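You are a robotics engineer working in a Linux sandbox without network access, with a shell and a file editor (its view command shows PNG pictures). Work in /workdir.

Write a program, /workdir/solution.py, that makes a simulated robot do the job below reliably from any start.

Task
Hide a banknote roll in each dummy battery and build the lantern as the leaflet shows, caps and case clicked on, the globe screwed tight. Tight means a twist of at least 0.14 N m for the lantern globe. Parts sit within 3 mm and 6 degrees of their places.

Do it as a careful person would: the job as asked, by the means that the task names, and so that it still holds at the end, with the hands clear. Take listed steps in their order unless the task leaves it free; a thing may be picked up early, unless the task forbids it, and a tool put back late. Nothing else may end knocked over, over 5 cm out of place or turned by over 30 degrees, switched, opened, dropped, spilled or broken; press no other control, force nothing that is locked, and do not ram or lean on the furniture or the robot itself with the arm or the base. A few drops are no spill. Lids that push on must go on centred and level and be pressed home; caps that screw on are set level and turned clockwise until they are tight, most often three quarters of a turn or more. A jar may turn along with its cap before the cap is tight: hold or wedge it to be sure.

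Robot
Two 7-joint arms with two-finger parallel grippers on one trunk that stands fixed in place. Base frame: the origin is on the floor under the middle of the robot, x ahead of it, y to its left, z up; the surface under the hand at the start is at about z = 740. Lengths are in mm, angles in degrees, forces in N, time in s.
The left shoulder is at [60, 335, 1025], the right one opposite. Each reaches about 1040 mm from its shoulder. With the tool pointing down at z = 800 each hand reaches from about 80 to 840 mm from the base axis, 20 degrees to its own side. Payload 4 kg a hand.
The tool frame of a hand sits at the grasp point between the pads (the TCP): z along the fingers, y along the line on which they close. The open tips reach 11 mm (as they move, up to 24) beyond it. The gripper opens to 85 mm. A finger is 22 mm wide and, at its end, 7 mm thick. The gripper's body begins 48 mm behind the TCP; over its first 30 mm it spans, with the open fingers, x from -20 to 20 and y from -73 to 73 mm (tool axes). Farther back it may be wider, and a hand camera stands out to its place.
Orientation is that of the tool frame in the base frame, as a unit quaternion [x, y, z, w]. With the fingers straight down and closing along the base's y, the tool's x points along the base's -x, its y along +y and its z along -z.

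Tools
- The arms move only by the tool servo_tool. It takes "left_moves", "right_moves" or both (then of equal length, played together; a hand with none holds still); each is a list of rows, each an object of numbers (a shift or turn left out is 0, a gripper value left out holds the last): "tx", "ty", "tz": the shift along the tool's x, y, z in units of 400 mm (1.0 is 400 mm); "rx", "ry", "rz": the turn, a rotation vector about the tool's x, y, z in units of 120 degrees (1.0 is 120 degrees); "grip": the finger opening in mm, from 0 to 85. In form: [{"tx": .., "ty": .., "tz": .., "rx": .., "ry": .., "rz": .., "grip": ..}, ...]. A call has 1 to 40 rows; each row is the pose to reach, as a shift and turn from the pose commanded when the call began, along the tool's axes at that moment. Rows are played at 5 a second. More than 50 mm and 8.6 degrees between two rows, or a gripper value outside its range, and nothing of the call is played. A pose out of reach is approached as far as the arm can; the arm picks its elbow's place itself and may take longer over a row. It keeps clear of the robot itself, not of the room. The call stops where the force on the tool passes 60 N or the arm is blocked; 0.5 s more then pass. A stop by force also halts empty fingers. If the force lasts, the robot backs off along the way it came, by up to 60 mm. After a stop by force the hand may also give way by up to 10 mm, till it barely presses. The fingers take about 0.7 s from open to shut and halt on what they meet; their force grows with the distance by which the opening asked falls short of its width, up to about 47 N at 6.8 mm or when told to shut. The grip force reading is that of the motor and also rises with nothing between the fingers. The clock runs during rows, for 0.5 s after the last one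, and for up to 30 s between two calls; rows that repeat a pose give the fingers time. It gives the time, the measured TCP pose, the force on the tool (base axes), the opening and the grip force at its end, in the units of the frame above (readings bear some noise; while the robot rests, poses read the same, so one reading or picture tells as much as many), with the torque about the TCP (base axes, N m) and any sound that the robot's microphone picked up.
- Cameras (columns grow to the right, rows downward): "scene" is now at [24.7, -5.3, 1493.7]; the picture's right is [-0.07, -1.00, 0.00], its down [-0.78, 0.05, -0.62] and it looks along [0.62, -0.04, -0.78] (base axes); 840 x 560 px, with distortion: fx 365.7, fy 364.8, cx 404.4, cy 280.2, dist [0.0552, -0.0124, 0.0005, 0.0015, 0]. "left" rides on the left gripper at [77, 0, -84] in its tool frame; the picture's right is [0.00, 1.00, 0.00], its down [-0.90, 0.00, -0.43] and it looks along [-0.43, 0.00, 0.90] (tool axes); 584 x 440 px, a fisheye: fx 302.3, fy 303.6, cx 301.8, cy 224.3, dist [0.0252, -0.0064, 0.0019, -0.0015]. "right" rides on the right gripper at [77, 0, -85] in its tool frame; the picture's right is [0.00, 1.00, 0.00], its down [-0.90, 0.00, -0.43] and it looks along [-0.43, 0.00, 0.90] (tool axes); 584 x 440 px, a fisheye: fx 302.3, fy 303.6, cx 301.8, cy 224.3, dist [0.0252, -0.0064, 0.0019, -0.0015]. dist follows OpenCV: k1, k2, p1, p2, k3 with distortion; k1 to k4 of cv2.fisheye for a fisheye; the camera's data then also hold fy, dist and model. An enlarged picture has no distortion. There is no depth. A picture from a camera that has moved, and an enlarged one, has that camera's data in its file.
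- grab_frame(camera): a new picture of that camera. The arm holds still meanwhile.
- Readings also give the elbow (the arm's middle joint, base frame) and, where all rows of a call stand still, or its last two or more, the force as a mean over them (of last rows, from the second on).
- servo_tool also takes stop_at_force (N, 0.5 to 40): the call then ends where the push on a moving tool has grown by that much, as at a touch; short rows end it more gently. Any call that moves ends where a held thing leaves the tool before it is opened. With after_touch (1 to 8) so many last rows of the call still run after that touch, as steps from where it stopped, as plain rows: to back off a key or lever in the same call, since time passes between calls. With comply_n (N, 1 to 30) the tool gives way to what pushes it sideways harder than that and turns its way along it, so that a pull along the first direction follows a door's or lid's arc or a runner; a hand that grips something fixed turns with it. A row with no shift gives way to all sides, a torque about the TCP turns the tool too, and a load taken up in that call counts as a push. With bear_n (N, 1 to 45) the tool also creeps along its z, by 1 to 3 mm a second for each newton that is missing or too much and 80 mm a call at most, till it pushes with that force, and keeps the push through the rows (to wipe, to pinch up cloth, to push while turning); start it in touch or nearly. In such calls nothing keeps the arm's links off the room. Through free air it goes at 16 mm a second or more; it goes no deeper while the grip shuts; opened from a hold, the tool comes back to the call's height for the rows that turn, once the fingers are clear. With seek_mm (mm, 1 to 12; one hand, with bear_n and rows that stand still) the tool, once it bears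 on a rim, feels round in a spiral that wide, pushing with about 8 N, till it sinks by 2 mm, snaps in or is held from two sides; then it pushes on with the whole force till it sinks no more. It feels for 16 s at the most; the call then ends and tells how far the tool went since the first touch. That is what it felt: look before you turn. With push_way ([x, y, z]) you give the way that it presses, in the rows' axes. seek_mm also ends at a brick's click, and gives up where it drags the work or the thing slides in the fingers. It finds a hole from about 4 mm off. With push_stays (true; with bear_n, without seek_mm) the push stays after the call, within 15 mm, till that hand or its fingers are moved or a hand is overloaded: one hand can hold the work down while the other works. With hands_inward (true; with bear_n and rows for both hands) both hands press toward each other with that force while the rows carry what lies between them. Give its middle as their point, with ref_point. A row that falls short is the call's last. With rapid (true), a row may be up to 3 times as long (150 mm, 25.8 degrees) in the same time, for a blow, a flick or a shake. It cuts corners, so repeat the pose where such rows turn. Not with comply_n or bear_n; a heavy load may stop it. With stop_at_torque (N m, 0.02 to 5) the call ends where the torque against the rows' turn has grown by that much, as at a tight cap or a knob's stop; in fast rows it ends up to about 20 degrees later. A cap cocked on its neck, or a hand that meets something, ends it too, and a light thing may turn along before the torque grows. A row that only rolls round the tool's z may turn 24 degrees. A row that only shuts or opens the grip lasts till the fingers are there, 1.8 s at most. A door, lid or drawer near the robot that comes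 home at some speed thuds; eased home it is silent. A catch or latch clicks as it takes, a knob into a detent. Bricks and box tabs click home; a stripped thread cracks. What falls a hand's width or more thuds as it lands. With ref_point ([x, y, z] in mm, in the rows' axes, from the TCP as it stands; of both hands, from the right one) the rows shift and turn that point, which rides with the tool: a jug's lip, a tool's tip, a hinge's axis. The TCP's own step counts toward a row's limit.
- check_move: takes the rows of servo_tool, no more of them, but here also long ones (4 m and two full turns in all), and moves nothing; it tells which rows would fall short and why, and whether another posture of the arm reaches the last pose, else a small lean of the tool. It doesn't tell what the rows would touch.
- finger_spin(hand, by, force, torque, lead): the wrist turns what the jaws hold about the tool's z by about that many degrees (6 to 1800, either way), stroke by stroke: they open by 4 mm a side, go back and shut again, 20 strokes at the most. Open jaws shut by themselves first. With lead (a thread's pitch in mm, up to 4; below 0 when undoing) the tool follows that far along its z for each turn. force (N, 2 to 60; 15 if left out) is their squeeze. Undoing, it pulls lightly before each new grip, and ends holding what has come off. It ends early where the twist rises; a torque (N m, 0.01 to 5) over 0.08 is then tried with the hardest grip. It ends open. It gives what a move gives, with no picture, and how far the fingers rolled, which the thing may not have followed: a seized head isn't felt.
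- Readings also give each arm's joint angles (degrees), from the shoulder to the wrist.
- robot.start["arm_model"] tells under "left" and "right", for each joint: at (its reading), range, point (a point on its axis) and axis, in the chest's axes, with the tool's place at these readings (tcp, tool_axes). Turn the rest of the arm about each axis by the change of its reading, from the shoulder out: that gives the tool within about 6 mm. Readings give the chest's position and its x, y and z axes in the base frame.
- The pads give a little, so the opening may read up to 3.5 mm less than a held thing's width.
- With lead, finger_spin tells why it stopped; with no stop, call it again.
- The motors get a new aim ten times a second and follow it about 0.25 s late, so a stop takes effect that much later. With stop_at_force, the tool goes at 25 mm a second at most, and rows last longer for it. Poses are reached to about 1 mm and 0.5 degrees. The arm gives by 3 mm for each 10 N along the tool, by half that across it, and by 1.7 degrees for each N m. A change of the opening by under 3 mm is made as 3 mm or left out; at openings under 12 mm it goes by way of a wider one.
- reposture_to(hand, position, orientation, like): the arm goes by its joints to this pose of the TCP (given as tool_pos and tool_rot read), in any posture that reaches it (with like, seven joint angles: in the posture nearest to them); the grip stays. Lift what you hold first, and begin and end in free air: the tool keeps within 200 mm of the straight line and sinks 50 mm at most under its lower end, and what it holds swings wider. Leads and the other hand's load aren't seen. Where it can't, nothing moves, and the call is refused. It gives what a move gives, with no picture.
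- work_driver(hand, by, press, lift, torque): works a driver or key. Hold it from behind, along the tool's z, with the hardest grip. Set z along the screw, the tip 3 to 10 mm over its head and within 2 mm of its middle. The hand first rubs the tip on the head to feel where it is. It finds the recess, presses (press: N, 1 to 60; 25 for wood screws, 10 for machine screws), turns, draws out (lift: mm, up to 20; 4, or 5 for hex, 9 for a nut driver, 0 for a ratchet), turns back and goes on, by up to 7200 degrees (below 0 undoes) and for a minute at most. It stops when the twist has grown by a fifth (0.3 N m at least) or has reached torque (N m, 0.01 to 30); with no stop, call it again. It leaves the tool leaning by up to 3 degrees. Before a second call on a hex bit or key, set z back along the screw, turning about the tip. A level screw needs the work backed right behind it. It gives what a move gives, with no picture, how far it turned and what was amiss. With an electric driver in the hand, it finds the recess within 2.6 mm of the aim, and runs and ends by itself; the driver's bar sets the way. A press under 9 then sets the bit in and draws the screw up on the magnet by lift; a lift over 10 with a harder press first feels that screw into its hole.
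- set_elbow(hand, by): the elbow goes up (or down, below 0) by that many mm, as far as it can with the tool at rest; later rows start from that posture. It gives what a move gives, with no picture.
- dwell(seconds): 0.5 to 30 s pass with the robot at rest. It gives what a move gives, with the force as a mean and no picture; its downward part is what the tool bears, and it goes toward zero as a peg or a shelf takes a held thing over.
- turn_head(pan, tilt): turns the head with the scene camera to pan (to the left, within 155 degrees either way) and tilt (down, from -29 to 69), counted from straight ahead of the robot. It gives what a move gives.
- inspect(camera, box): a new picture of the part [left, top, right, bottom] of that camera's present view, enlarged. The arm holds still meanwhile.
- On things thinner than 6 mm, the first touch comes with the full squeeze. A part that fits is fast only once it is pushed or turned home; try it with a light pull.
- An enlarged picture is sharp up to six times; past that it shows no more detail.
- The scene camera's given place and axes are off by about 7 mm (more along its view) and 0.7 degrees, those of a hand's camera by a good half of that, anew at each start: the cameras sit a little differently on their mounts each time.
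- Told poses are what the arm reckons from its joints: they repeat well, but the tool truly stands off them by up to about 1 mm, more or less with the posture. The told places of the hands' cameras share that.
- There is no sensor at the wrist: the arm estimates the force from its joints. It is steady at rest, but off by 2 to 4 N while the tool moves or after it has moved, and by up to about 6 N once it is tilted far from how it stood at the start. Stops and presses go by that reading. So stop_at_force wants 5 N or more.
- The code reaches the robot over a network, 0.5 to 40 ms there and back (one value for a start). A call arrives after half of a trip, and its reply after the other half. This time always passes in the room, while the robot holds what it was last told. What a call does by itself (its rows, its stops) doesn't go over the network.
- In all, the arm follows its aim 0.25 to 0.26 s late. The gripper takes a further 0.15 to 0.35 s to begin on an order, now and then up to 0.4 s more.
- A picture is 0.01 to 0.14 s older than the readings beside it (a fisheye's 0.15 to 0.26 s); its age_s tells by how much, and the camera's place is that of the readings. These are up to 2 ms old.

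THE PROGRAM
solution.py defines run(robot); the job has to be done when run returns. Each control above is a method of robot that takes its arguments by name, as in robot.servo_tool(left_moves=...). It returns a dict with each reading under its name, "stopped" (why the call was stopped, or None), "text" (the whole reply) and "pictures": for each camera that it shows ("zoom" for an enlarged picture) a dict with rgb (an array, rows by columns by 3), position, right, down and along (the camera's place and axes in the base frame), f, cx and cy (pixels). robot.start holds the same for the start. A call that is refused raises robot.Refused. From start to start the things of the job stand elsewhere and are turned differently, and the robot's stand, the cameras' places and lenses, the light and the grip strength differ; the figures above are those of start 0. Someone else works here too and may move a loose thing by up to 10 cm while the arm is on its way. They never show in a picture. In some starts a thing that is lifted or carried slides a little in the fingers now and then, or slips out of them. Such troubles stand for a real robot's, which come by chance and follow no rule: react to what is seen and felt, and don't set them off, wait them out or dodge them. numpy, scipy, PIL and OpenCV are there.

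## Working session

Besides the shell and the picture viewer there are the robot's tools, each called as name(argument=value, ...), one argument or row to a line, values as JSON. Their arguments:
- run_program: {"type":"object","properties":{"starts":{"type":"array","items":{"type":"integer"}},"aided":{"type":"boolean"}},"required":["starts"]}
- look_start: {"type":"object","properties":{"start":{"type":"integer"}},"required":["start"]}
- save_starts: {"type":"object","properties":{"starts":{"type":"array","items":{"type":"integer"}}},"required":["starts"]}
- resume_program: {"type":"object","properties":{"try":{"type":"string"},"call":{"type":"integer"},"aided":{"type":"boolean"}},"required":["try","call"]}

Start 0 reads:
time: 0.0
left_tool_pos: [433.2, 155.0, 1074.2]
left_tool_rot: [-0.001, 1.0, 0.0, 0.0]
left_ft_force: [0.0, 0.0, 0.0]
left_ft_torque: [0.0, 0.0, 0.0]
left_grip_width: 85.1
left_grip_force: 0.0
left_joint angles: [3.9, 16.2, -28.6, 84.3, 7.8, 81.4, 147.2]
left_elbow: [174.8, 328.1, 1430.0]
right_tool_pos: [522.3, -150.8, 1037.3]
right_tool_rot: [0.0, 1.0, 0.0, 0.0]
right_ft_force: [0.0, 0.0, 0.0]
right_ft_torque: [0.0, 0.0, 0.0]
right_grip_width: 85.1
right_grip_force: 0.2
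right_joint angles: [0.9, 30.4, -35.2, 72.9, 17.1, 81.8, 145.3]
right_elbow: [270.0, -333.1, 1390.0]
chest position: [-0.1, 0.0, 1024.8]
chest axes: [[1.0, 0.0004, 0.0], [-0.0004, 1.0, 0.0], [0.0, 0.0, 1.0]]
head pan, tilt: [-3.8, 51.4]
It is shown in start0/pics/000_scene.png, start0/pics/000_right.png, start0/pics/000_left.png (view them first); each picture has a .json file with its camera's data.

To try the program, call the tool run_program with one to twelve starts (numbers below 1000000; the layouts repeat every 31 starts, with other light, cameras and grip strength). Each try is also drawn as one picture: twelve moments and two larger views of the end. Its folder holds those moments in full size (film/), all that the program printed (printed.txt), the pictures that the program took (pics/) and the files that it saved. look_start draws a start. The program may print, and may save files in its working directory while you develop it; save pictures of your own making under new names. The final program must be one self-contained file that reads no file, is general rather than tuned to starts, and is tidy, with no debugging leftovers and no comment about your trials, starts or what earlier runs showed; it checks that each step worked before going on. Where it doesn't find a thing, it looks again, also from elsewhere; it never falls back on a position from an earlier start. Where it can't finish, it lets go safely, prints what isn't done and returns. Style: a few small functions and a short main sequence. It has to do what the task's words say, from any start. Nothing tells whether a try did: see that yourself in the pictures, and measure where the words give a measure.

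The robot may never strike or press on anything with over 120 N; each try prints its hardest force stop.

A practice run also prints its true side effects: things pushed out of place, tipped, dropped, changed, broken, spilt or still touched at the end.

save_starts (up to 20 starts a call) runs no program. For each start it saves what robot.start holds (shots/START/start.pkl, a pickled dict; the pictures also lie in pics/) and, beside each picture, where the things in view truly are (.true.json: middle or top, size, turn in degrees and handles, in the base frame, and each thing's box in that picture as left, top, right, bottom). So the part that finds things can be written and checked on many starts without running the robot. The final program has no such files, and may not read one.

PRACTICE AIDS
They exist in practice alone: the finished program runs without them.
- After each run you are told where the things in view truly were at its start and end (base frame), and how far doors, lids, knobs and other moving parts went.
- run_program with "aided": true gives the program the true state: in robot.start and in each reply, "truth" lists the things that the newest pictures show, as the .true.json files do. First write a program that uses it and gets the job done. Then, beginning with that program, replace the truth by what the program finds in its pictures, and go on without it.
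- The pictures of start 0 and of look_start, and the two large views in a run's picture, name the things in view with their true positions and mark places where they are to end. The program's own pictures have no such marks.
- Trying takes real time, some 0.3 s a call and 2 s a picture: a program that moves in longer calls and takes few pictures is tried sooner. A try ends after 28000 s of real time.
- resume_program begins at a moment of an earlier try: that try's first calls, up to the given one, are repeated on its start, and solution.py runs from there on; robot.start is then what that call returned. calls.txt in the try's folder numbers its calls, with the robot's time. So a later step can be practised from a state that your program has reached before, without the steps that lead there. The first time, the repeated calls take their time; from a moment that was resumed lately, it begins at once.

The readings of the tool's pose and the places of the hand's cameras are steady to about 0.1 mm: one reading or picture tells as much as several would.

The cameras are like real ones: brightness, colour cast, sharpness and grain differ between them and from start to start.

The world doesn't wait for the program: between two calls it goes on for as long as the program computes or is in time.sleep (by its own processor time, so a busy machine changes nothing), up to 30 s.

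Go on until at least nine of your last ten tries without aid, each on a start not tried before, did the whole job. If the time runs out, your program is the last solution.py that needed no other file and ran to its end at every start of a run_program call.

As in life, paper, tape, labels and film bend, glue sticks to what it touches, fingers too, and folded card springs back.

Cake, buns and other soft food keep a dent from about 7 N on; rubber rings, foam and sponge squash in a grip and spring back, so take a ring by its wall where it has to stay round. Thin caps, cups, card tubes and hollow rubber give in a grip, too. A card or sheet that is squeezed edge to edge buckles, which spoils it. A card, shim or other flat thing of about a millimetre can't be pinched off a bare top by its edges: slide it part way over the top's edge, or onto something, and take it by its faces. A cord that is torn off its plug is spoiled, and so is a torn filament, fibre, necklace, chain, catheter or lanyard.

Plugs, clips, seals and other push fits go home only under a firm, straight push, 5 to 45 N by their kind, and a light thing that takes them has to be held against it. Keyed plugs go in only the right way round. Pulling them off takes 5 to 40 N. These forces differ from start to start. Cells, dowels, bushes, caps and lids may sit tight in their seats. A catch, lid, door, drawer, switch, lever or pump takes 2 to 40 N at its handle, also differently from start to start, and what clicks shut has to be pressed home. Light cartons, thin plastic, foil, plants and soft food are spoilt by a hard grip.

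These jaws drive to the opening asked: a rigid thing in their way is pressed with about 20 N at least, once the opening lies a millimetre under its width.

```bash
cd /workdir; ls -laR . | head -50; cat start0/pics/*.json
```

```text
.:
total 16
drwxr-xr-x  4 agent agent 4096 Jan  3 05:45 .
drwxr-xr-x 22 root  root  4096 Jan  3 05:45 ..
drwxr-xr-x  2 agent agent 4096 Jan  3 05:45 pics
drwxr-xr-x  3 agent agent 4096 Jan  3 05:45 start0

./pics:
total 8
drwxr-xr-x 2 agent agent 4096 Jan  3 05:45 .
drwxr-xr-x 4 agent agent 4096 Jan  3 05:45 ..

./start0:
total 12
drwxr-xr-x 3 agent agent 4096 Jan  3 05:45 .
drwxr-xr-x 4 agent agent 4096 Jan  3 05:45 ..
drwxr-xr-x 2 agent agent 4096 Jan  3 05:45 pics

./start0/pics:
total 1264
drwxr-xr-x 2 agent agent   4096 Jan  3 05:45 .
drwxr-xr-x 3 agent agent   4096 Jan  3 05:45 ..
-rw-r--r-- 1 agent agent    264 Jan  1  1970 000_left.json
-rw-r--r-- 1 agent agent 311795 Jan  1  1970 000_left.png
-rw-r--r-- 1 agent agent    269 Jan  1  1970 000_right.json
-rw-r--r-- 1 agent agent 334711 Jan  1  1970 000_right.png
-rw-r--r-- 1 agent agent    272 Jan  1  1970 000_scene.json
-rw-r--r-- 1 agent agent 618765 Jan  1  1970 000_scene.png
{"position": [355.4, 154.8, 1159.1], "right": [-0.001, 1.0, -0.0004], "down": [0.903, 0.001, 0.4297], "along": [0.4297, 0.0, -0.903], "f": 302.3, "cx": 301.8, "cy": 224.3, "fy": 303.6, "dist": [0.0252, -0.0064, 0.0019, -0.0015], "model": "fisheye", "age_s": 0.235}{"position": [445.4, -150.4, 1121.8], "right": [0.0004, 1.0, -0.0009], "down": [0.9034, -0.0, 0.4289], "along": [0.4289, -0.001, -0.9034], "f": 302.3, "cx": 301.8, "cy": 224.3, "fy": 303.6, "dist": [0.0252, -0.0064, 0.0019, -0.0015], "model": "fisheye", "age_s": 0.234}{"position": [24.7, -5.3, 1493.7], "right": [-0.0658, -0.9978, 0.0], "down": [-0.7795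, 0.0514, -0.6243], "along": [0.6229, -0.0411, -0.7812], "f": 365.7, "cx": 404.4, "cy": 280.2, "fy": 364.8, "dist": [0.0552, -0.0124, 0.0005, 0.0015, 0], "model": "radial", "age_s": 0.02}
```

View /workdir/start0/pics/000_scene.png

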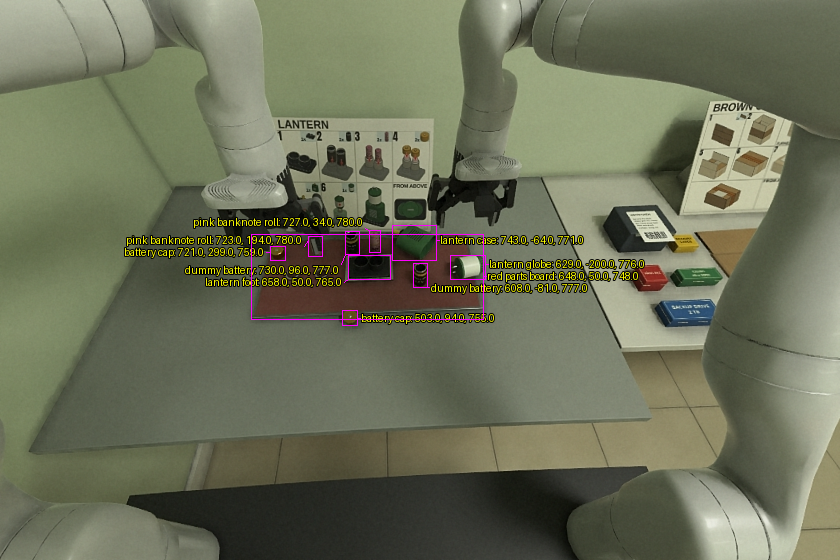

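View /workdir/start0/pics/000_right.png

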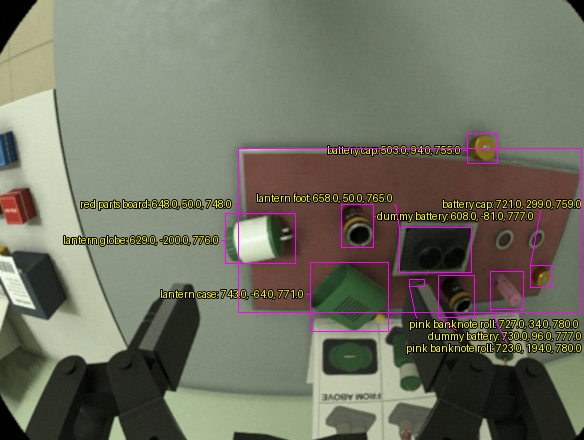

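View /workdir/start0/pics/000_left.png

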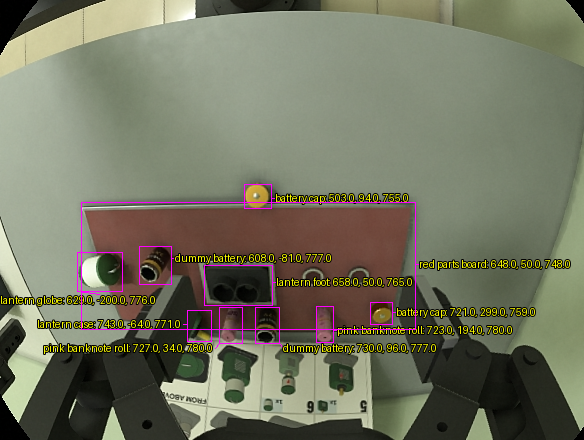

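save_starts(
  starts=[0,1,2,3,4,5,6,7,8,9,10,11,12,13,14,15,16,17,18,19],
)

```text
shots/0: start.pkl, pics/000_scene.true.json, pics/000_right.true.json, pics/000_left.true.json
shots/1: start.pkl, pics/000_scene.true.json, pics/000_right.true.json, pics/000_left.true.json
shots/2: start.pkl, pics/000_scene.true.json, pics/000_right.true.json, pics/000_left.true.json
shots/3: start.pkl, pics/000_scene.true.json, pics/000_right.true.json, pics/000_left.true.json
shots/4: start.pkl, pics/000_scene.true.json, pics/000_right.true.json, pics/000_left.true.json
shots/5: start.pkl, pics/000_scene.true.json, pics/000_right.true.json, pics/000_left.true.json
shots/6: start.pkl, pics/000_scene.true.json, pics/000_right.true.json, pics/000_left.true.json
shots/7: start.pkl, pics/000_scene.true.json, pics/000_right.true.json, pics/000_left.true.json
shots/8: start.pkl, pics/000_scene.true.json, pics/000_right.true.json, pics/000_left.true.json
shots/9: start.pkl, pics/000_scene.true.json, pics/000_right.true.json, pics/000_left.true.json
shots/10: start.pkl, pics/000_scene.true.json, pics/000_right.true.json, pics/000_left.true.json
shots/11: start.pkl, pics/000_scene.true.json, pics/000_right.true.json, pics/000_left.true.json
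shots/12: start.pkl, pics/000_scene.true.json, pics/000_right.true.json, pics/000_left.true.json
shots/13: start.pkl, pics/000_scene.true.json, pics/000_right.true.json, pics/000_left.true.json
shots/14: start.pkl, pics/000_scene.true.json, pics/000_right.true.json, pics/000_left.true.json
shots/15: start.pkl, pics/000_scene.true.json, pics/000_right.true.json, pics/000_left.true.json
shots/16: start.pkl, pics/000_scene.true.json, pics/000_right.true.json, pics/000_left.true.json
shots/17: start.pkl, pics/000_scene.true.json, pics/000_right.true.json, pics/000_left.true.json
shots/18: start.pkl, pics/000_scene.true.json, pics/000_right.true.json, pics/000_left.true.json
shots/19: start.pkl, pics/000_scene.true.json, pics/000_right.true.json, pics/000_left.true.json
```

```bash
cd /workdir; cat > solution.py <<'EOF'
def run(robot):
    print({k:v for k,v in robot.start.items() if k!='pictures'})
    r=robot.inspect(camera='scene',box=[270,110,440,240])
    print(r['text'])
    r=robot.inspect(camera='scene',box=[270,125,360,185])
    r=robot.inspect(camera='scene',box=[350,125,440,185])
    r=robot.inspect(camera='scene',box=[350,175,440,235])
    r=robot.inspect(camera='right',box=[210,190,330,280])
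    r=robot.inspect(camera='right',box=[380,210,500,300])
    r=robot.inspect(camera='right',box=[290,250,410,340])
EOF
nproc; free -g; python3 -c "import cv2,scipy,numpy;print(cv2.__version__,scipy.__version__,numpy.__version__)"; pip list 2>/dev/null
```

```text
2
               total        used        free      shared  buff/cache   available
Mem:               3           0           3           0           0           3
Swap:              0           0           0
4.12.0 1.16.1 2.3.5
```

run_program(
  starts=[0],
  aided=true,
)

```text
start 0: the program ran to its end; ended at 0 s after 7 calls; force stops 0; side effects: none; picture: runs/002_start0/film.png
truly, at the start (base frame, mm): dummy battery middle [608.0, -81.0, 777.0], turned 168.0 degrees; pink banknote roll middle [727.0, 34.0, 780.0], turned -28.0 degrees; dummy battery middle [730.0, 96.0, 777.0], turned -22.0 degrees; pink banknote roll middle [723.0, 194.0, 780.0], turned 87.0 degrees; battery cap middle [503.0, 94.0, 755.0], turned 64.0 degrees; battery cap middle [721.0, 299.0, 759.0], turned 12.0 degrees; lantern case middle [743.0, -64.0, 771.0], turned 143.0 degrees; lantern globe middle [629.0, -200.0, 776.0], turned -76.0 degrees; lantern foot middle [658.0, 50.0, 765.0], turned -90.0 degrees; red parts board middle [648.0, 50.0, 748.0], turned -90.0 degrees
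truly, at the end (base frame, mm): dummy battery middle [608.0, -81.0, 777.0], turned 168.0 degrees; pink banknote roll middle [727.0, 34.0, 780.0], turned -28.0 degrees; dummy battery middle [730.0, 96.0, 777.0], turned -22.0 degrees; pink banknote roll middle [723.0, 194.0, 780.0], turned 87.0 degrees; battery cap middle [503.0, 94.0, 755.0], turned 64.0 degrees; battery cap middle [721.0, 299.0, 759.0], turned 12.0 degrees; lantern case middle [743.0, -64.0, 771.0], turned 143.0 degrees; lantern globe middle [629.0, -200.0, 776.0], turned -76.0 degrees; lantern foot middle [658.0, 50.0, 765.0], turned -90.0 degrees; red parts board middle [648.0, 50.0, 748.0], turned -90.0 degrees
roll', 'centre': [723.0, 194.0, 780.0], 'size': [24.0, 24.0, 65.0], 'yaw': 87.0, 'tilt': 0, 'foot_top_z': [748.0, 813.0]}, {'name': 'battery cap', 'centre': [503.0, 94.0, 755.0], 'size': [34.0, 34.0, 22.0], 'yaw': 64.0, 'tilt': 16, 'foot_top_z': [738.0, 771.0]}, {'name': 'battery cap', 'centre': [721.0, 299.0, 759.0], 'size': [34.0, 34.0, 22.0], 'yaw': 12.0, 'tilt': 0, 'foot_top_z': [748.0, 770.0]}, {'name': 'lantern case', 'centre': [743.0, -64.0, 771.0], 'size': [86.0, 47.0, 116.0], 'yaw': 143.0, 'tilt': 90, 'foot_top_z': [748.0, 795.0]}, {'name': 'lantern globe', 'centre': [629.0, -200.0, 776.0], 'size': [57.0, 57.0, 87.0], 'yaw': -76.0, 'tilt': 88, 'foot_top_z': [746.0, 806.0]}, {'name': 'lantern foot', 'centre': [658.0, 50.0, 765.0], 'size': [108.0, 72.0, 34.0], 'yaw': -90.0, 'tilt': 0, 'foot_top_z': [748.0, 782.0]}, {'name': 'red parts board', 'centre': [648.0, 50.0, 748.0], 'size': [560.0, 260.0, 16.0], 'yaw': -90.0, 'tilt': 0, 'foot_top_z': [740.0, 756.0]}], 'arm_model': {'left': {'at': [3.89, 16.25, -28.63, 84.28, 7.82, 81.41, 147.24], 'range': [[-175.0, 175.0], [-126.0, 126.0], [-175.0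, 175.0], [2.0, 145.0], [-175.0, 175.0], [-117.0, 117.0], [-175.0, 175.0]], 'point': [[60.0, 330.0, -128.4], [60.4, 335.4, 0.0], [119.5, 337.7, 202.0], [175.0, 328.4, 404.8], [345.1, 211.6, 374.7], [433.1, 154.8, 358.9], [433.1, 154.7, 191.4]], 'axis': [[0.0, 0.0, -1.0], [0.0678, 0.9977, 0.0], [0.2792, -0.019, 0.9601], [0.5185, 0.8445, -0.1341], [0.832, -0.5344, -0.1488], [0.5405, 0.8414, 0.0004], [0.0007, 0.0001, -1.0]], 'slides': [False, False, False, False, False, False, False], 'tcp': [433.2, 154.7, 49.4], 'tool_axes': [[-1.0, -0.0008, -0.0007], [-0.0008, 1.0, 0.0001], [0.0007, 0.0001, -1.0]]}, 'right': {'at': [0.88, 30.4, -35.16, 72.94, 17.13, 81.84, 145.29], 'range': [[-175.0, 175.0], [-126.0, 126.0], [-175.0, 175.0], [2.0, 145.0], [-175.0, 175.0], [-117.0, 117.0], [-175.0, 175.0]], 'point': [[60.0, -330.0, -128.4], [60.1, -335.4, 0.0], [166.6, -340.1, 181.5], [269.8, -333.3, 364.8], [436.2, -210.8, 337.0], [522.3, -151.0, 321.9], [522.2, -150.9, 154.4]], 'axis': [[0.0, 0.0, 1.0], [-0.0154, 0.9999, 0.0], [-0.5059, -0.0078, -0.8626], [-0.5093, 0.8098, 0.2914], [-0.814, -0.5632, 0.1424], [-0.569, 0.8223, -0.0002], [0.0002, 0.0005, 1.0]], 'slides': [False, False, False, False, False, False, False], 'tcp': [522.2, -151.0, 12.4], 'tool_axes': [[-1.0, 0.0006, 0.0002], [0.0006, 1.0, -0.0005], [-0.0002, -0.0005, -1.0]]}}}
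4.38 times; it has an f, cx and cy of its own
```

```bash
cd /workdir; ls -R runs; cat runs/002_start0/printed.txt; cat runs/002_start0/calls.txt; cat shots/0/pics/000_scene.true.json; cat runs/002_start0/pics/*zoom*.json
```

```text
runs:
002_start0

runs/002_start0:
calls.txt
film
film.png
pics
printed.txt
solution.py

runs/002_start0/film:
00_0s.png
01_0s.png
02_0s.png
03_0s.png
04_0s.png
05_0s.png
06_0s.png
07_0s.png
08_0s.png
09_0s.png
10_0s.png
11_0s.png

runs/002_start0/pics:
000_left.json
000_left.png
000_right.json
000_right.png
000_scene.json
000_scene.png
001_zoom.json
001_zoom.png
002_zoom.json
002_zoom.png
003_zoom.json
003_zoom.png
004_zoom.json
004_zoom.png
005_zoom.json
005_zoom.png
006_zoom.json
006_zoom.png
007_zoom.json
007_zoom.png
{'stopped': None, 'text': 'time: 0.0\nleft_tool_pos: [433.2, 155.0, 1074.2]\nleft_tool_rot: [-0.001, 1.0, 0.0, 0.0]\nleft_ft_force: [0.0, 0.0, 0.0]\nleft_ft_torque: [0.0, 0.0, 0.0]\nleft_grip_width: 85.1\nleft_grip_force: 0.0\nleft_joint angles: [3.9, 16.2, -28.6, 84.3, 7.8, 81.4, 147.2]\nleft_elbow: [174.8, 328.1, 1430.0]\nright_tool_pos: [522.3, -150.8, 1037.3]\nright_tool_rot: [0.0, 1.0, 0.0, 0.0]\nright_ft_force: [0.0, 0.0, 0.0]\nright_ft_torque: [0.0, 0.0, 0.0]\nright_grip_width: 85.1\nright_grip_force: 0.2\nright_joint angles: [0.9, 30.4, -35.2, 72.9, 17.1, 81.8, 145.3]\nright_elbow: [270.0, -333.1, 1390.0]\nchest position: [-0.1, 0.0, 1024.8]\nchest axes: [[1.0, 0.0004, 0.0], [-0.0004, 1.0, 0.0], [0.0, 0.0, 1.0]]\nhead pan, tilt: [-3.8, 51.4]', 'time': 0.0, 'left_tool_pos': [433.2, 155.0, 1074.2], 'left_tool_rot': [-0.001, 1.0, 0.0, 0.0], 'left_ft_force': [0.0, 0.0, 0.0], 'left_ft_torque': [0.0, 0.0, 0.0], 'left_grip_width': 85.1, 'left_grip_force': 0.0, 'left_joint angles': [3.9, 16.2, -28.6, 84.3, 7.8, 81.4, 147.2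], 'left_elbow': [174.8, 328.1, 1430.0], 'right_tool_pos': [522.3, -150.8, 1037.3], 'right_tool_rot': [0.0, 1.0, 0.0, 0.0], 'right_ft_force': [0.0, 0.0, 0.0], 'right_ft_torque': [0.0, 0.0, 0.0], 'right_grip_width': 85.1, 'right_grip_force': 0.2, 'right_joint angles': [0.9, 30.4, -35.2, 72.9, 17.1, 81.8, 145.3], 'right_elbow': [270.0, -333.1, 1390.0], 'chest position': [-0.1, 0.0, 1024.8], 'chest axes': [[1.0, 0.0004, 0.0], [-0.0004, 1.0, 0.0], [0.0, 0.0, 1.0]], 'head pan, tilt': [-3.8, 51.4], 'truth': [{'name': 'dummy battery', 'centre': [608.0, -81.0, 777.0], 'size': [34.0, 34.0, 58.0], 'yaw': 168.0, 'tilt': 0, 'foot_top_z': [748.0, 806.0]}, {'name': 'pink banknote roll', 'centre': [727.0, 34.0, 780.0], 'size': [24.0, 24.0, 65.0], 'yaw': -28.0, 'tilt': 0, 'foot_top_z': [748.0, 813.0]}, {'name': 'dummy battery', 'centre': [730.0, 96.0, 777.0], 'size': [34.0, 34.0, 58.0], 'yaw': -22.0, 'tilt': 0, 'foot_top_z': [748.0, 806.0]}, {'name': 'pink banknote roll', 'centre': [723.0, 194.0, 780.0], 'size': [24.0, 24.0, 65.0], 'yaw': 87.0, 'tilt': 0, 'foot_top_z': [748.0, 813.0]}, {'name': 'battery cap', 'centre': [503.0, 94.0, 755.0], 'size': [34.0, 34.0, 22.0], 'yaw': 64.0, 'tilt': 16, 'foot_top_z': [738.0, 771.0]}, {'name': 'battery cap', 'centre': [721.0, 299.0, 759.0], 'size': [34.0, 34.0, 22.0], 'yaw': 12.0, 'tilt': 0, 'foot_top_z': [748.0, 770.0]}, {'name': 'lantern case', 'centre': [743.0, -64.0, 771.0], 'size': [86.0, 47.0, 116.0], 'yaw': 143.0, 'tilt': 90, 'foot_top_z': [748.0, 795.0]}, {'name': 'lantern globe', 'centre': [629.0, -200.0, 776.0], 'size': [57.0, 57.0, 87.0], 'yaw': -76.0, 'tilt': 88, 'foot_top_z': [746.0, 806.0]}, {'name': 'lantern foot', 'centre': [658.0, 50.0, 765.0], 'size': [108.0, 72.0, 34.0], 'yaw': -90.0, 'tilt': 0, 'foot_top_z': [748.0, 782.0]}, {'name':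 'red parts board', 'centre': [648.0, 50.0, 748.0], 'size': [560.0, 260.0, 16.0], 'yaw': -90.0, 'tilt': 0, 'foot_top_z': [740.0, 756.0]}], 'arm_model': {'left': {'at': [3.89, 16.25, -28.63, 84.28, 7.82, 81.41, 147.24], 'range': [[-175.0, 175.0], [-126.0, 126.0], [-175.0, 175.0], [2.0, 145.0], [-175.0, 175.0], [-117.0, 117.0], [-175.0, 175.0]], 'point': [[60.0, 330.0, -128.4], [60.4, 335.4, 0.0], [119.5, 337.7, 202.0], [175.0, 328.4, 404.8], [345.1, 211.6, 374.7], [433.1, 154.8, 358.9], [433.1, 154.7, 191.4]], 'axis': [[0.0, 0.0, -1.0], [0.0678, 0.9977, 0.0], [0.2792, -0.019, 0.9601], [0.5185, 0.8445, -0.1341], [0.832, -0.5344, -0.1488], [0.5405, 0.8414, 0.0004], [0.0007, 0.0001, -1.0]], 'slides': [False, False, False, False, False, False, False], 'tcp': [433.2, 154.7, 49.4], 'tool_axes': [[-1.0, -0.0008, -0.0007], [-0.0008, 1.0, 0.0001], [0.0007, 0.0001, -1.0]]}, 'right': {'at': [0.88, 30.4, -35.16, 72.94, 17.13, 81.84, 145.29], 'range': [[-175.0, 175.0], [-126.0, 126.0], [-175.0, 175.0], [2.0, 145.0], [-175.0, 175.0], [-117.0, 117.0], [-175.0, 175.0]], 'point': [[60.0, -330.0, -128.4], [60.1, -335.4, 0.0], [166.6, -340.1, 181.5], [269.8, -333.3, 364.8], [436.2, -210.8, 337.0], [522.3, -151.0, 321.9], [522.2, -150.9, 154.4]], 'axis': [[0.0, 0.0, 1.0], [-0.0154, 0.9999, 0.0], [-0.5059, -0.0078, -0.8626], [-0.5093, 0.8098, 0.2914], [-0.814, -0.5632, 0.1424], [-0.569, 0.8223, -0.0002], [0.0002, 0.0005, 1.0]], 'slides': [False, False, False, False, False, False, False], 'tcp': [522.2, -151.0, 12.4], 'tool_axes': [[-1.0, 0.0006, 0.0002], [0.0006, 1.0, -0.0005], [-0.0002, -0.0005, -1.0]]}}}
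4.38 times; it has an f, cx and cy of its own
1 0.1 s inspect
2 0.1 s inspect
3 0.1 s inspect
4 0.1 s inspect
5 0.1 s inspect
6 0.1 s inspect
7 0.2 s inspect
{"time_s": 0.0, "things": [{"name": "dummy battery", "centre": [608.0, -81.0, 777.0], "size": [34.0, 34.0, 58.0], "yaw": 168.0, "tilt": 0, "foot_top_z": [748.0, 806.0], "box": [413, 263, 427, 287]}, {"name": "pink banknote roll", "centre": [727.0, 34.0, 780.0], "size": [24.0, 24.0, 65.0], "yaw": -28.0, "tilt": 0, "foot_top_z": [748.0, 813.0], "box": [369, 230, 380, 252]}, {"name": "dummy battery", "centre": [730.0, 96.0, 777.0], "size": [34.0, 34.0, 58.0], "yaw": -22.0, "tilt": 0, "foot_top_z": [748.0, 806.0], "box": [345, 231, 359, 254]}, {"name": "pink banknote roll", "centre": [723.0, 194.0, 780.0], "size": [24.0, 24.0, 65.0], "yaw": 87.0, "tilt": 0, "foot_top_z": [748.0, 813.0], "box": [308, 236, 322, 256]}, {"name": "battery cap", "centre": [503.0, 94.0, 755.0], "size": [34.0, 34.0, 22.0], "yaw": 64.0, "tilt": 16, "foot_top_z": [738.0, 771.0], "box": [342, 310, 357, 325]}, {"name": "battery cap", "centre": [721.0, 299.0, 759.0], "size": [34.0, 34.0, 22.0], "yaw": 12.0, "tilt": 0, "foot_top_z": [748.0, 770.0], "box": [270, 246, 285, 260]}, {"name": "lantern case", "centre": [743.0, -64.0, 771.0], "size": [86.0, 47.0, 116.0], "yaw": 143.0, "tilt": 90, "foot_top_z": [748.0, 795.0], "box": [392, 225, 436, 260]}, {"name": "lantern globe", "centre": [629.0, -200.0, 776.0], "size": [57.0, 57.0, 87.0], "yaw": -76.0, "tilt": 88, "foot_top_z": [746.0, 806.0], "box": [450, 255, 485, 279]}, {"name": "lantern foot", "centre": [658.0, 50.0, 765.0], "size": [108.0, 72.0, 34.0], "yaw": -90.0, "tilt": 0, "foot_top_z": [748.0, 782.0], "box": [348, 255, 390, 279]}, {"name": "red parts board", "centre": [648.0, 50.0, 748.0], "size":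 [560.0, 260.0, 16.0], "yaw": -90.0, "tilt": 0, "foot_top_z": [740.0, 756.0], "box": [251, 234, 483, 319]}]}{"position": [24.7, -5.3, 1493.7], "right": [-0.0661, -0.9978, 0.0], "down": [-0.7795, 0.0517, -0.6243], "along": [0.6229, -0.0413, -0.7812], "f": 1603.5, "cx": 635.0, "cy": 739.9, "age_s": 0.037}{"position": [24.7, -5.3, 1493.7], "right": [-0.0662, -0.9978, 0.0], "down": [-0.7795, 0.0517, -0.6243], "along": [0.6229, -0.0413, -0.7812], "f": 3444.4, "cx": 1255.4, "cy": 1453.7, "age_s": 0.024}{"position": [24.7, -5.4, 1493.7], "right": [-0.0662, -0.9978, 0.0], "down": [-0.7795, 0.0517, -0.6243], "along": [0.6229, -0.0413, -0.7812], "f": 3429.1, "cx": 508.2, "cy": 1450.7, "age_s": 0.044}{"position": [24.7, -5.4, 1493.7], "right": [-0.0662, -0.9978, 0.0], "down": [-0.7795, 0.0518, -0.6243], "along": [0.6229, -0.0413, -0.7812], "f": 3417.0, "cx": 507.9, "cy": 984.3, "age_s": 0.03}{"position": [445.3, -150.7, 1121.7], "right": [0.0012, 1.0, -0.0013], "down": [0.9035, -0.0005, 0.4288], "along": [0.4288, -0.0017, -0.9035], "f": 1422.3, "cx": 449.1, "cy": 239.1, "age_s": 0.231}{"position": [445.3, -150.7, 1121.7], "right": [0.0012, 1.0, -0.0013], "down": [0.9035, -0.0005, 0.4287], "along": [0.4287, -0.0017, -0.9035], "f": 1138.6, "cx": -301.4, "cy": 154.4, "age_s": 0.251}{"position": [445.3, -150.7, 1121.7], "right": [0.0012, 1.0, -0.0013], "down": [0.9035, -0.0005, 0.4287], "along": [0.4287, -0.0017, -0.9035], "f": 1350.4, "cx": 55.3, "cy": -47.0, "age_s": 0.248}
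```

View /workdir/runs/002_start0/pics/001_zoom.png

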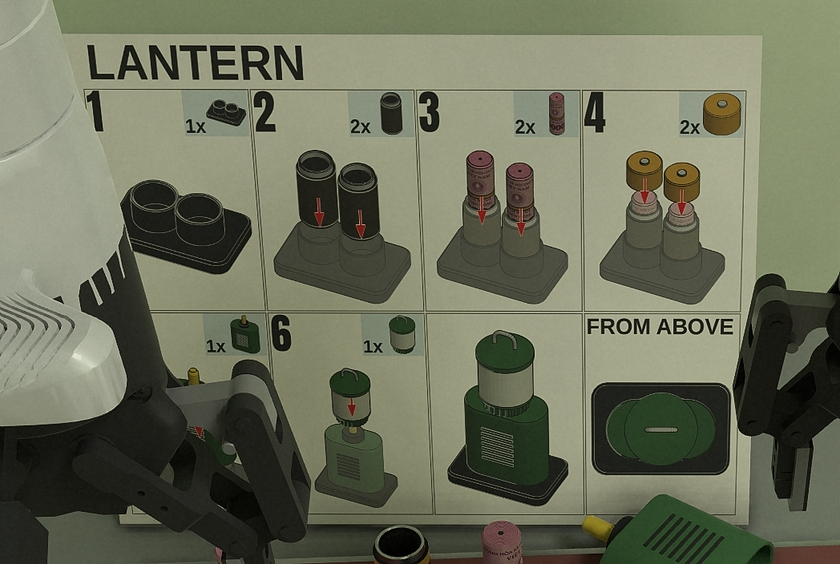

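View /workdir/runs/002_start0/pics/005_zoom.png

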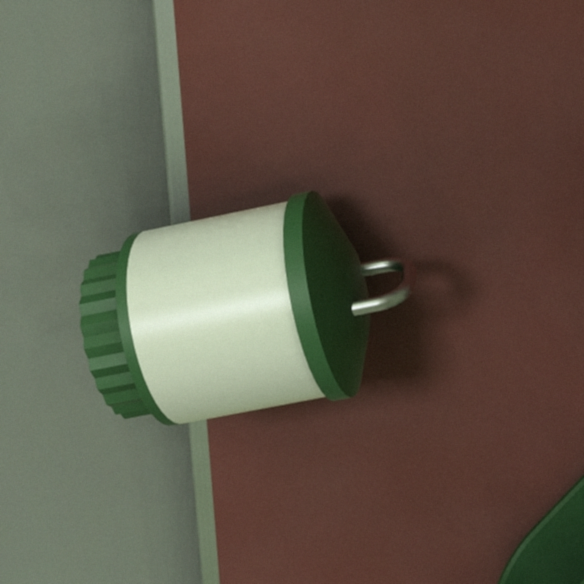

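View /workdir/runs/002_start0/pics/006_zoom.png

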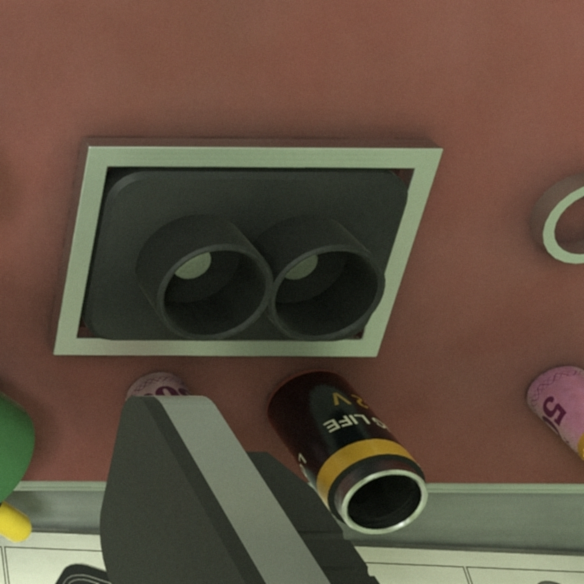

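View /workdir/runs/002_start0/pics/007_zoom.png

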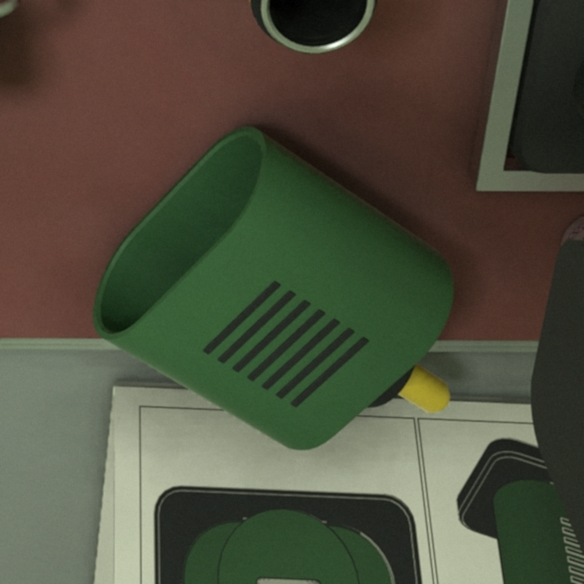

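View /workdir/runs/002_start0/film.png

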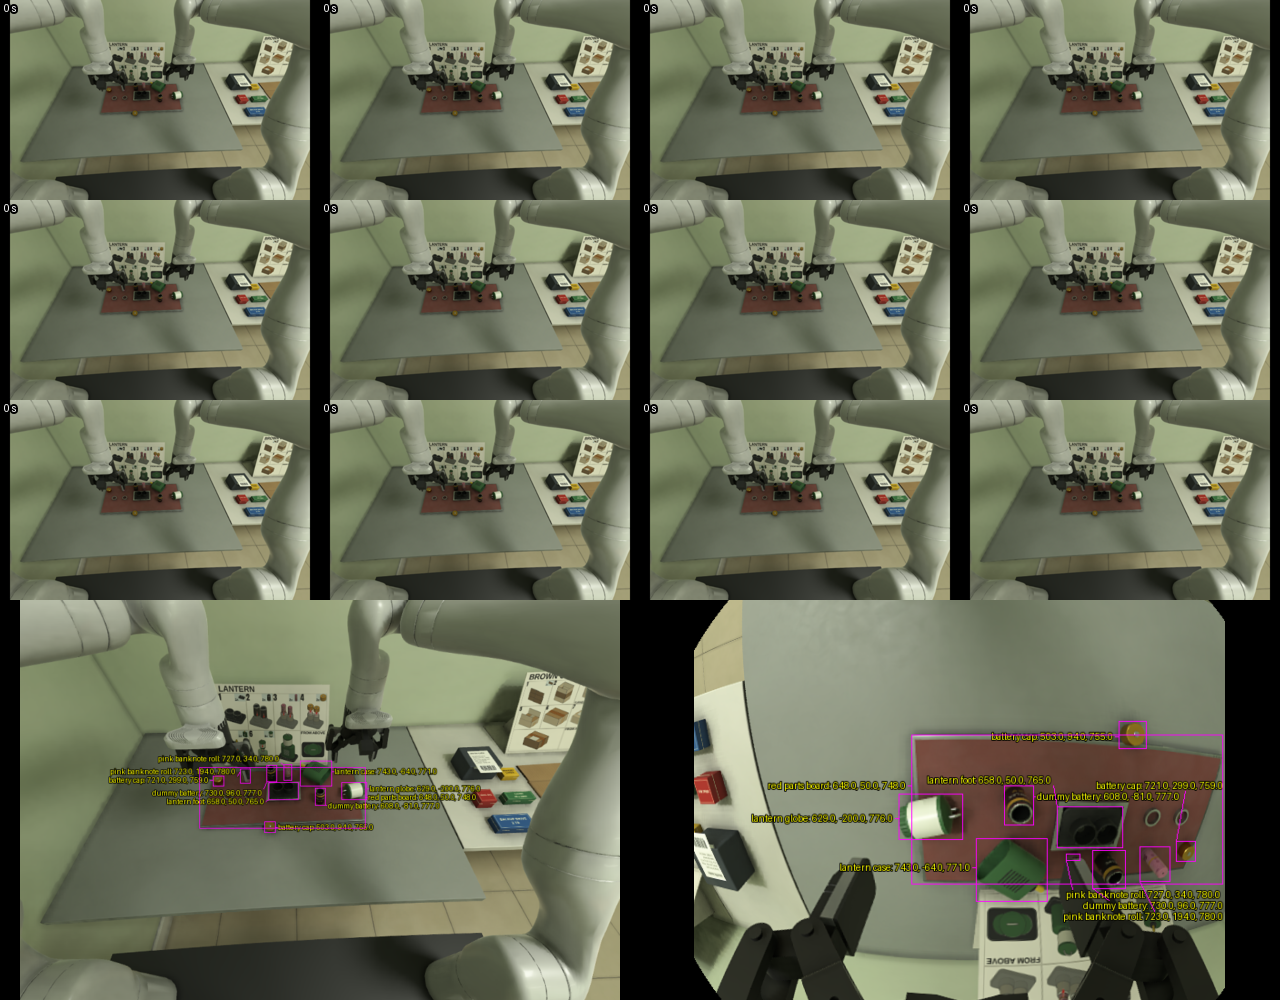

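```bash
cd /workdir; cat > truthtab.py <<'EOF'
import json,glob,sys,pickle
for s in sorted(int(p.split('/')[1]) for p in glob.glob('shots/*')):
    d={}
    for c in ['scene','left','right']:
        for t in json.load(open(f'shots/{s}/pics/000_{c}.true.json'))['things']:
            d[(t['name'],tuple(t['centre']))]=t
    st=pickle.load(open(f'shots/{s}/start.pkl','rb'))
    print('---',s,st['left_tool_pos'],st['right_tool_pos'],st['chest position'],st['head pan, tilt'])
    for k in sorted(d):
        t=d[k];print('  ',t['name'],t['centre'],t['size'],t['yaw'],t['tilt'],t['foot_top_z'],{a:b for a,b in t.items() if a not in('name','centre','size','yaw','tilt','foot_top_z','box')} or '')
EOF
python3 truthtab.py | head -120
```

```text
--- 0 [433.2, 155.0, 1074.2] [522.3, -150.8, 1037.3] [-0.1, 0.0, 1024.8] [-3.8, 51.4]
   battery cap [503.0, 94.0, 755.0] [34.0, 34.0, 22.0] 64.0 16 [738.0, 771.0] 
   battery cap [721.0, 299.0, 759.0] [34.0, 34.0, 22.0] 12.0 0 [748.0, 770.0] 
   dummy battery [608.0, -81.0, 777.0] [34.0, 34.0, 58.0] 168.0 0 [748.0, 806.0] 
   dummy battery [730.0, 96.0, 777.0] [34.0, 34.0, 58.0] -22.0 0 [748.0, 806.0] 
   lantern case [743.0, -64.0, 771.0] [86.0, 47.0, 116.0] 143.0 90 [748.0, 795.0] 
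   lantern foot [658.0, 50.0, 765.0] [108.0, 72.0, 34.0] -90.0 0 [748.0, 782.0] 
   lantern globe [629.0, -200.0, 776.0] [57.0, 57.0, 87.0] -76.0 88 [746.0, 806.0] 
   pink banknote roll [723.0, 194.0, 780.0] [24.0, 24.0, 65.0] 87.0 0 [748.0, 813.0] 
   pink banknote roll [727.0, 34.0, 780.0] [24.0, 24.0, 65.0] -28.0 0 [748.0, 813.0] 
   red parts board [648.0, 50.0, 748.0] [560.0, 260.0, 16.0] -90.0 0 [740.0, 756.0] 
--- 1 [492.9, 228.3, 1064.9] [423.3, -179.8, 1063.6] [0.2, 0.1, 1025.0] [3.1, 51.0]
   battery cap [546.0, 215.0, 759.0] [34.0, 34.0, 22.0] -29.0 0 [748.0, 770.0] 
   battery cap [718.0, 241.0, 756.0] [34.0, 34.0, 22.0] -87.0 19 [740.0, 772.0] 
   dummy battery [624.0, 44.0, 777.0] [34.0, 34.0, 58.0] -106.0 0 [748.0, 806.0] 
   dummy battery [732.0, 126.0, 777.0] [34.0, 34.0, 58.0] -143.0 0 [748.0, 806.0] 
   lantern case [717.0, -174.0, 771.0] [86.0, 47.0, 116.0] 73.0 90 [748.0, 795.0] 
   lantern foot [658.0, -50.0, 765.0] [108.0, 72.0, 34.0] -90.0 0 [748.0, 782.0] 
   lantern globe [523.0, -33.0, 775.0] [57.0, 57.0, 87.0] 145.0 90 [746.0, 804.0] 
   pink banknote roll [631.0, -174.0, 780.0] [24.0, 24.0, 65.0] 41.0 0 [748.0, 813.0] 
   pink banknote roll [753.0, -83.0, 780.0] [24.0, 24.0, 65.0] -134.0 0 [748.0, 813.0] 
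   red parts board [648.0, -50.0, 748.0] [560.0, 260.0, 16.0] -90.0 0 [740.0, 756.0] 
--- 2 [510.1, 186.8, 1017.0] [480.4, -254.4, 1084.1] [0.0, -0.1, 1024.9] [-7.2, 52.8]
   battery cap [499.0, -103.0, 759.0] [34.0, 34.0, 22.0] 89.0 0 [748.0, 770.0] 
   battery cap [533.0, 187.0, 757.0] [34.0, 34.0, 22.0] -3.0 23 [740.0, 774.0] 
   dummy battery [708.0, -72.0, 777.0] [34.0, 34.0, 58.0] -60.0 0 [748.0, 806.0] 
   dummy battery [709.0, 34.0, 777.0] [34.0, 34.0, 58.0] 158.0 0 [748.0, 806.0] 
   lantern case [555.0, -225.0, 771.0] [86.0, 47.0, 116.0] 4.0 90 [748.0, 795.0] 
   lantern foot [608.0, -100.0, 765.0] [108.0, 72.0, 34.0] -90.0 0 [748.0, 782.0] 
   lantern globe [487.0, -39.0, 776.0] [57.0, 57.0, 87.0] 8.0 88 [746.0, 806.0] 
   pink banknote roll [590.0, -292.0, 780.0] [24.0, 24.0, 65.0] -154.0 0 [748.0, 813.0] 
   pink banknote roll [686.0, -17.0, 780.0] [24.0, 24.0, 65.0] -111.0 0 [748.0, 813.0] 
   red parts board [598.0, -100.0, 748.0] [560.0, 260.0, 16.0] -90.0 0 [740.0, 756.0] 
--- 3 [497.7, 217.9, 1061.1] [491.5, -232.8, 1022.4] [0.1, 0.1, 1024.7] [-6.7, 51.0]
   battery cap [672.0, 134.0, 759.0] [34.0, 34.0, 22.0] 14.0 0 [748.0, 770.0] 
   battery cap [702.0, 194.0, 755.0] [34.0, 34.0, 22.0] -109.0 17 [739.0, 772.0] 
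   dummy battery [695.0, -13.0, 777.0] [34.0, 34.0, 58.0] -54.0 0 [748.0, 806.0] 
   dummy battery [711.0, 80.0, 777.0] [34.0, 34.0, 58.0] 80.0 0 [748.0, 806.0] 
   lantern case [625.0, -231.0, 771.0] [86.0, 47.0, 116.0] -18.0 90 [748.0, 795.0] 
   lantern foot [608.0, -100.0, 765.0] [108.0, 72.0, 34.0] -90.0 0 [748.0, 782.0] 
   lantern globe [543.0, -348.0, 776.0] [57.0, 57.0, 87.0] -58.0 88 [746.0, 806.0] 
   lantern leaflet [867.0, -87.0, 873.0] [420.0, 193.0, 265.0] -86.0 0 [740.0, 1005.0] 
   pink banknote roll [558.0, 101.0, 780.0] [24.0, 24.0, 65.0] -55.0 0 [748.0, 813.0] 
   pink banknote roll [689.0, -109.0, 780.0] [24.0, 24.0, 65.0] -79.0 0 [748.0, 813.0] 
   red parts board [598.0, -100.0, 748.0] [560.0, 260.0, 16.0] -90.0 0 [740.0, 756.0] 
--- 4 [465.0, 281.3, 1071.6] [517.0, -167.5, 1043.0] [0.1, 0.1, 1024.7] [-2.3, 56.0]
   battery cap [495.0, 229.0, 759.0] [34.0, 34.0, 22.0] 40.0 0 [748.0, 770.0] 
   battery cap [645.0, 279.0, 759.0] [34.0, 34.0, 22.0] -143.0 0 [748.0, 770.0] 
   dummy battery [669.0, 107.0, 777.0] [34.0, 34.0, 58.0] -132.0 0 [748.0, 806.0] 
   dummy battery [677.0, 183.0, 777.0] [34.0, 34.0, 58.0] -147.0 0 [748.0, 806.0] 
   lantern case [669.0, -129.0, 771.0] [86.0, 47.0, 116.0] -23.0 90 [748.0, 795.0] 
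   lantern foot [608.0, 0.0, 765.0] [108.0, 72.0, 34.0] -90.0 0 [748.0, 782.0] 
   lantern globe [328.0, -148.0, 768.0] [57.0, 57.0, 87.0] 20.0 88 [730.0, 806.0] 
   pink banknote roll [566.0, 143.0, 780.0] [24.0, 24.0, 65.0] 39.0 0 [748.0, 813.0] 
   pink banknote roll [683.0, 56.0, 780.0] [24.0, 24.0, 65.0] -168.0 0 [748.0, 813.0] 
   red parts board [598.0, 0.0, 748.0] [560.0, 260.0, 16.0] -90.0 0 [740.0, 756.0] 
--- 5 [533.4, 103.5, 1023.2] [456.6, -295.8, 1074.6] [-0.2, 0.0, 1024.8] [-11.6, 53.8]
   battery cap [460.0, 56.0, 756.0] [34.0, 34.0, 22.0] 104.0 22 [738.0, 774.0] 
   battery cap [505.0, -197.0, 759.0] [34.0, 34.0, 22.0] -180.0 0 [748.0, 770.0] 
   dummy battery [685.0, 107.0, 777.0] [34.0, 34.0, 58.0] -58.0 0 [748.0, 806.0] 
   dummy battery [696.0, -28.0, 777.0] [34.0, 34.0, 58.0] -116.0 0 [748.0, 806.0] 
   lantern case [646.0, -292.0, 771.0] [86.0, 47.0, 116.0] 6.0 90 [748.0, 795.0] 
   lantern foot [608.0, -100.0, 765.0] [108.0, 72.0, 34.0] -90.0 0 [748.0, 782.0] 
   lantern globe [455.0, -82.0, 772.0] [57.0, 57.0, 87.0] 139.0 102 [728.0, 816.0] 
   lantern leaflet [875.0, -42.0, 873.0] [420.0, 193.0, 265.0] -87.0 0 [740.0, 1005.0] 
   pink banknote roll [592.0, -195.0, 780.0] [24.0, 24.0, 65.0] -126.0 0 [748.0, 813.0] 
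   pink banknote roll [690.0, -151.0, 780.0] [24.0, 24.0, 65.0] 133.0 0 [748.0, 813.0] 
   red parts board [598.0, -100.0, 748.0] [560.0, 260.0, 16.0] -90.0 0 [740.0, 756.0] 
--- 6 [499.2, 213.7, 1043.2] [503.5, -203.0, 1055.7] [0.0, -0.1, 1024.7] [2.7, 45.8]
   battery cap [509.0, 148.0, 756.0] [34.0, 34.0, 22.0] -111.0 20 [738.0, 774.0] 
   battery cap [648.0, 206.0, 759.0] [34.0, 34.0, 22.0] 113.0 0 [748.0, 770.0] 
   dummy battery [682.0, 53.0, 777.0] [34.0, 34.0, 58.0] 148.0 0 [748.0, 806.0] 
   dummy battery [741.0, 68.0, 777.0] [34.0, 34.0, 58.0] 59.0 0 [748.0, 806.0] 
   lantern case [638.0, -163.0, 771.0] [86.0, 47.0, 116.0] 112.0 90 [748.0, 795.0] 
   lantern foot [658.0, -50.0, 765.0] [108.0, 72.0, 34.0] -90.0 0 [748.0, 782.0] 
   lantern globe [581.0, -284.0, 776.0] [57.0, 57.0, 87.0] 8.0 88 [746.0, 806.0] 
   pink banknote roll [666.0, 123.0, 780.0] [24.0, 24.0, 65.0] -72.0 0 [748.0, 813.0] 
   pink banknote roll [760.0, -111.0, 780.0] [24.0, 24.0, 65.0] -117.0 0 [748.0, 813.0] 
   red parts board [648.0, -50.0, 748.0] [560.0, 260.0, 16.0] -90.0 0 [740.0, 756.0] 
--- 7 [408.5, 211.1, 1084.0] [439.5, -135.6, 1063.1] [0.1, 0.0, 1024.8] [-1.7, 50.7]
   battery cap [581.0, 242.0, 755.0] [34.0, 34.0, 22.0] -94.0 18 [740.0, 771.0] 
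   battery cap [721.0, 244.0, 755.0] [34.0, 34.0, 22.0] -19.0 16 [739.0, 772.0] 
   dummy battery [608.0, 75.0, 777.0] [34.0, 34.0, 58.0] -94.0 0 [748.0, 806.0] 
   dummy battery [718.0, 150.0, 777.0] [34.0, 34.0, 58.0] -90.0 0 [748.0, 806.0] 
   lantern case [727.0, -257.0, 771.0] [86.0, 47.0, 116.0] -65.0 90 [748.0, 795.0] 
   lantern foot [658.0, -50.0, 765.0] [108.0, 72.0, 34.0] -90.0 0 [748.0, 782.0] 
   lantern globe [532.0, -127.0, 775.0] [57.0, 57.0, 87.0] 91.0 85 [738.0, 813.0] 
   pink banknote roll [660.0, 40.0, 780.0] [24.0, 24.0, 65.0] 31.0 0 [748.0, 813.0] 
   pink banknote roll [756.0, 70.0, 780.0] [24.0, 24.0, 65.0] 163.0 0 [748.0, 813.0] 
   red parts board [648.0, -50.0, 748.0] [560.0, 260.0, 16.0] -90.0 0 [740.0, 756.0] 
--- 8 [433.6, 154.3, 1074.3] [504.9, -201.4, 1009.0] [-0.1, -0.1, 1025.0] [4.7, 54.1]
   battery cap [487.0, 240.0, 759.0] [34.0, 34.0, 22.0] -128.0 0 [748.0, 770.0] 
   battery cap [603.0, 258.0, 759.0] [34.0, 34.0, 22.0] -76.0 0 [748.0, 770.0] 
   dummy battery [578.0, 89.0, 777.0] [34.0, 34.0, 58.0] -84.0 0 [748.0, 806.0] 
   dummy battery [667.0, -122.0, 777.0] [34.0, 34.0, 58.0] 88.0 0 [748.0, 806.0] 
   lantern case [655.0, -195.0, 771.0] [86.0, 47.0, 116.0] -170.0 90 [748.0, 795.0] 
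   lantern foot [608.0, 0.0, 765.0] [108.0, 72.0, 34.0] -90.0 0 [748.0, 782.0] 
   lantern globe [496.0, -224.0, 776.0] [57.0, 57.0, 87.0] 43.0 88 [746.0, 806.0] 
   lantern leaflet [876.0, -26.0, 873.0] [420.0, 193.0, 265.0] -90.0 0 [740.0, 1005.0] 
   pink banknote roll [587.0, -87.0, 780.0] [24.0, 24.0, 65.0] 43.0 0 [748.0, 813.0] 
   pink banknote roll [704.0, 14.0, 780.0] [24.0, 24.0, 65.0] 160.0 0 [748.0, 813.0] 
   red parts board [598.0, 0.0, 748.0] [560.0, 260.0, 16.0] -90.0 0 [740.0, 756.0] 
--- 9 [491.0, 231.9, 1064.9] [447.5, -105.5, 1073.5] [-0.0, -0.1, 1024.9] [5.4, 51.0]
   battery cap [566.0, 99.0, 759.0] [34.0, 34.0, 22.0] -89.0 0 [748.0, 770.0] 
   battery cap [571.0, 147.0, 759.0] [34.0, 34.0, 22.0] 88.0 0 [748.0, 770.0] 
   dummy battery [694.0, 221.0, 777.0] [34.0, 34.0, 58.0] -80.0 0 [748.0, 806.0] 
   dummy battery [738.0, 83.0, 777.0] [34.0, 34.0, 58.0] 9.0 0 [748.0, 806.0] 
   lantern case [631.0, -86.0, 771.0] [86.0, 47.0, 116.0] 70.0 90 [748.0, 795.0] 
   lantern foot [658.0, 50.0, 765.0] [108.0, 72.0, 34.0] -90.0 0 [748.0, 782.0] 
   lantern globe [546.0, -178.0, 776.0] [57.0, 57.0, 87.0] 102.0 88 [746.0, 806.0] 
   pink banknote roll [633.0, 148.0, 780.0] [24.0, 24.0, 65.0] -105.0 0 [748.0, 813.0] 
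   pink banknote roll [750.0, 214.0, 780.0] [24.0, 24.0, 65.0] 137.0 0 [748.0, 813.0] 
   red parts board [648.0, 50.0, 748.0] [560.0, 260.0, 16.0] -90.0 0 [740.0, 756.0] 
--- 10 [450.6, 95.0, 1057.4] [454.6, -297.6, 1067.6] [0.1, -0.2, 1024.7] [-11.8, 53.1]
   battery cap [493.0, -171.0, 759.0] [34.0, 34.0, 22.0] -40.0 0 [748.0, 770.0] 
   battery cap [675.0, 149.0, 759.0] [34.0, 34.0, 22.0] 91.0 0 [748.0, 770.0] 
   dummy battery [677.0, 11.0, 777.0] [34.0, 34.0, 58.0] -44.0 0 [748.0, 806.0] 
   dummy battery [692.0, -127.0, 777.0] [34.0, 34.0, 58.0] -26.0 0 [748.0, 806.0] 
   lantern case [632.0, -259.0, 771.0] [86.0, 47.0, 116.0] -18.0 90 [748.0, 795.0] 
   lantern foot [608.0, -100.0, 765.0] [108.0, 72.0, 34.0] -90.0 0 [748.0, 782.0] Exception ignored on flushing sys.stdout:
BrokenPipeError: [Errno 32] Broken pipe
```

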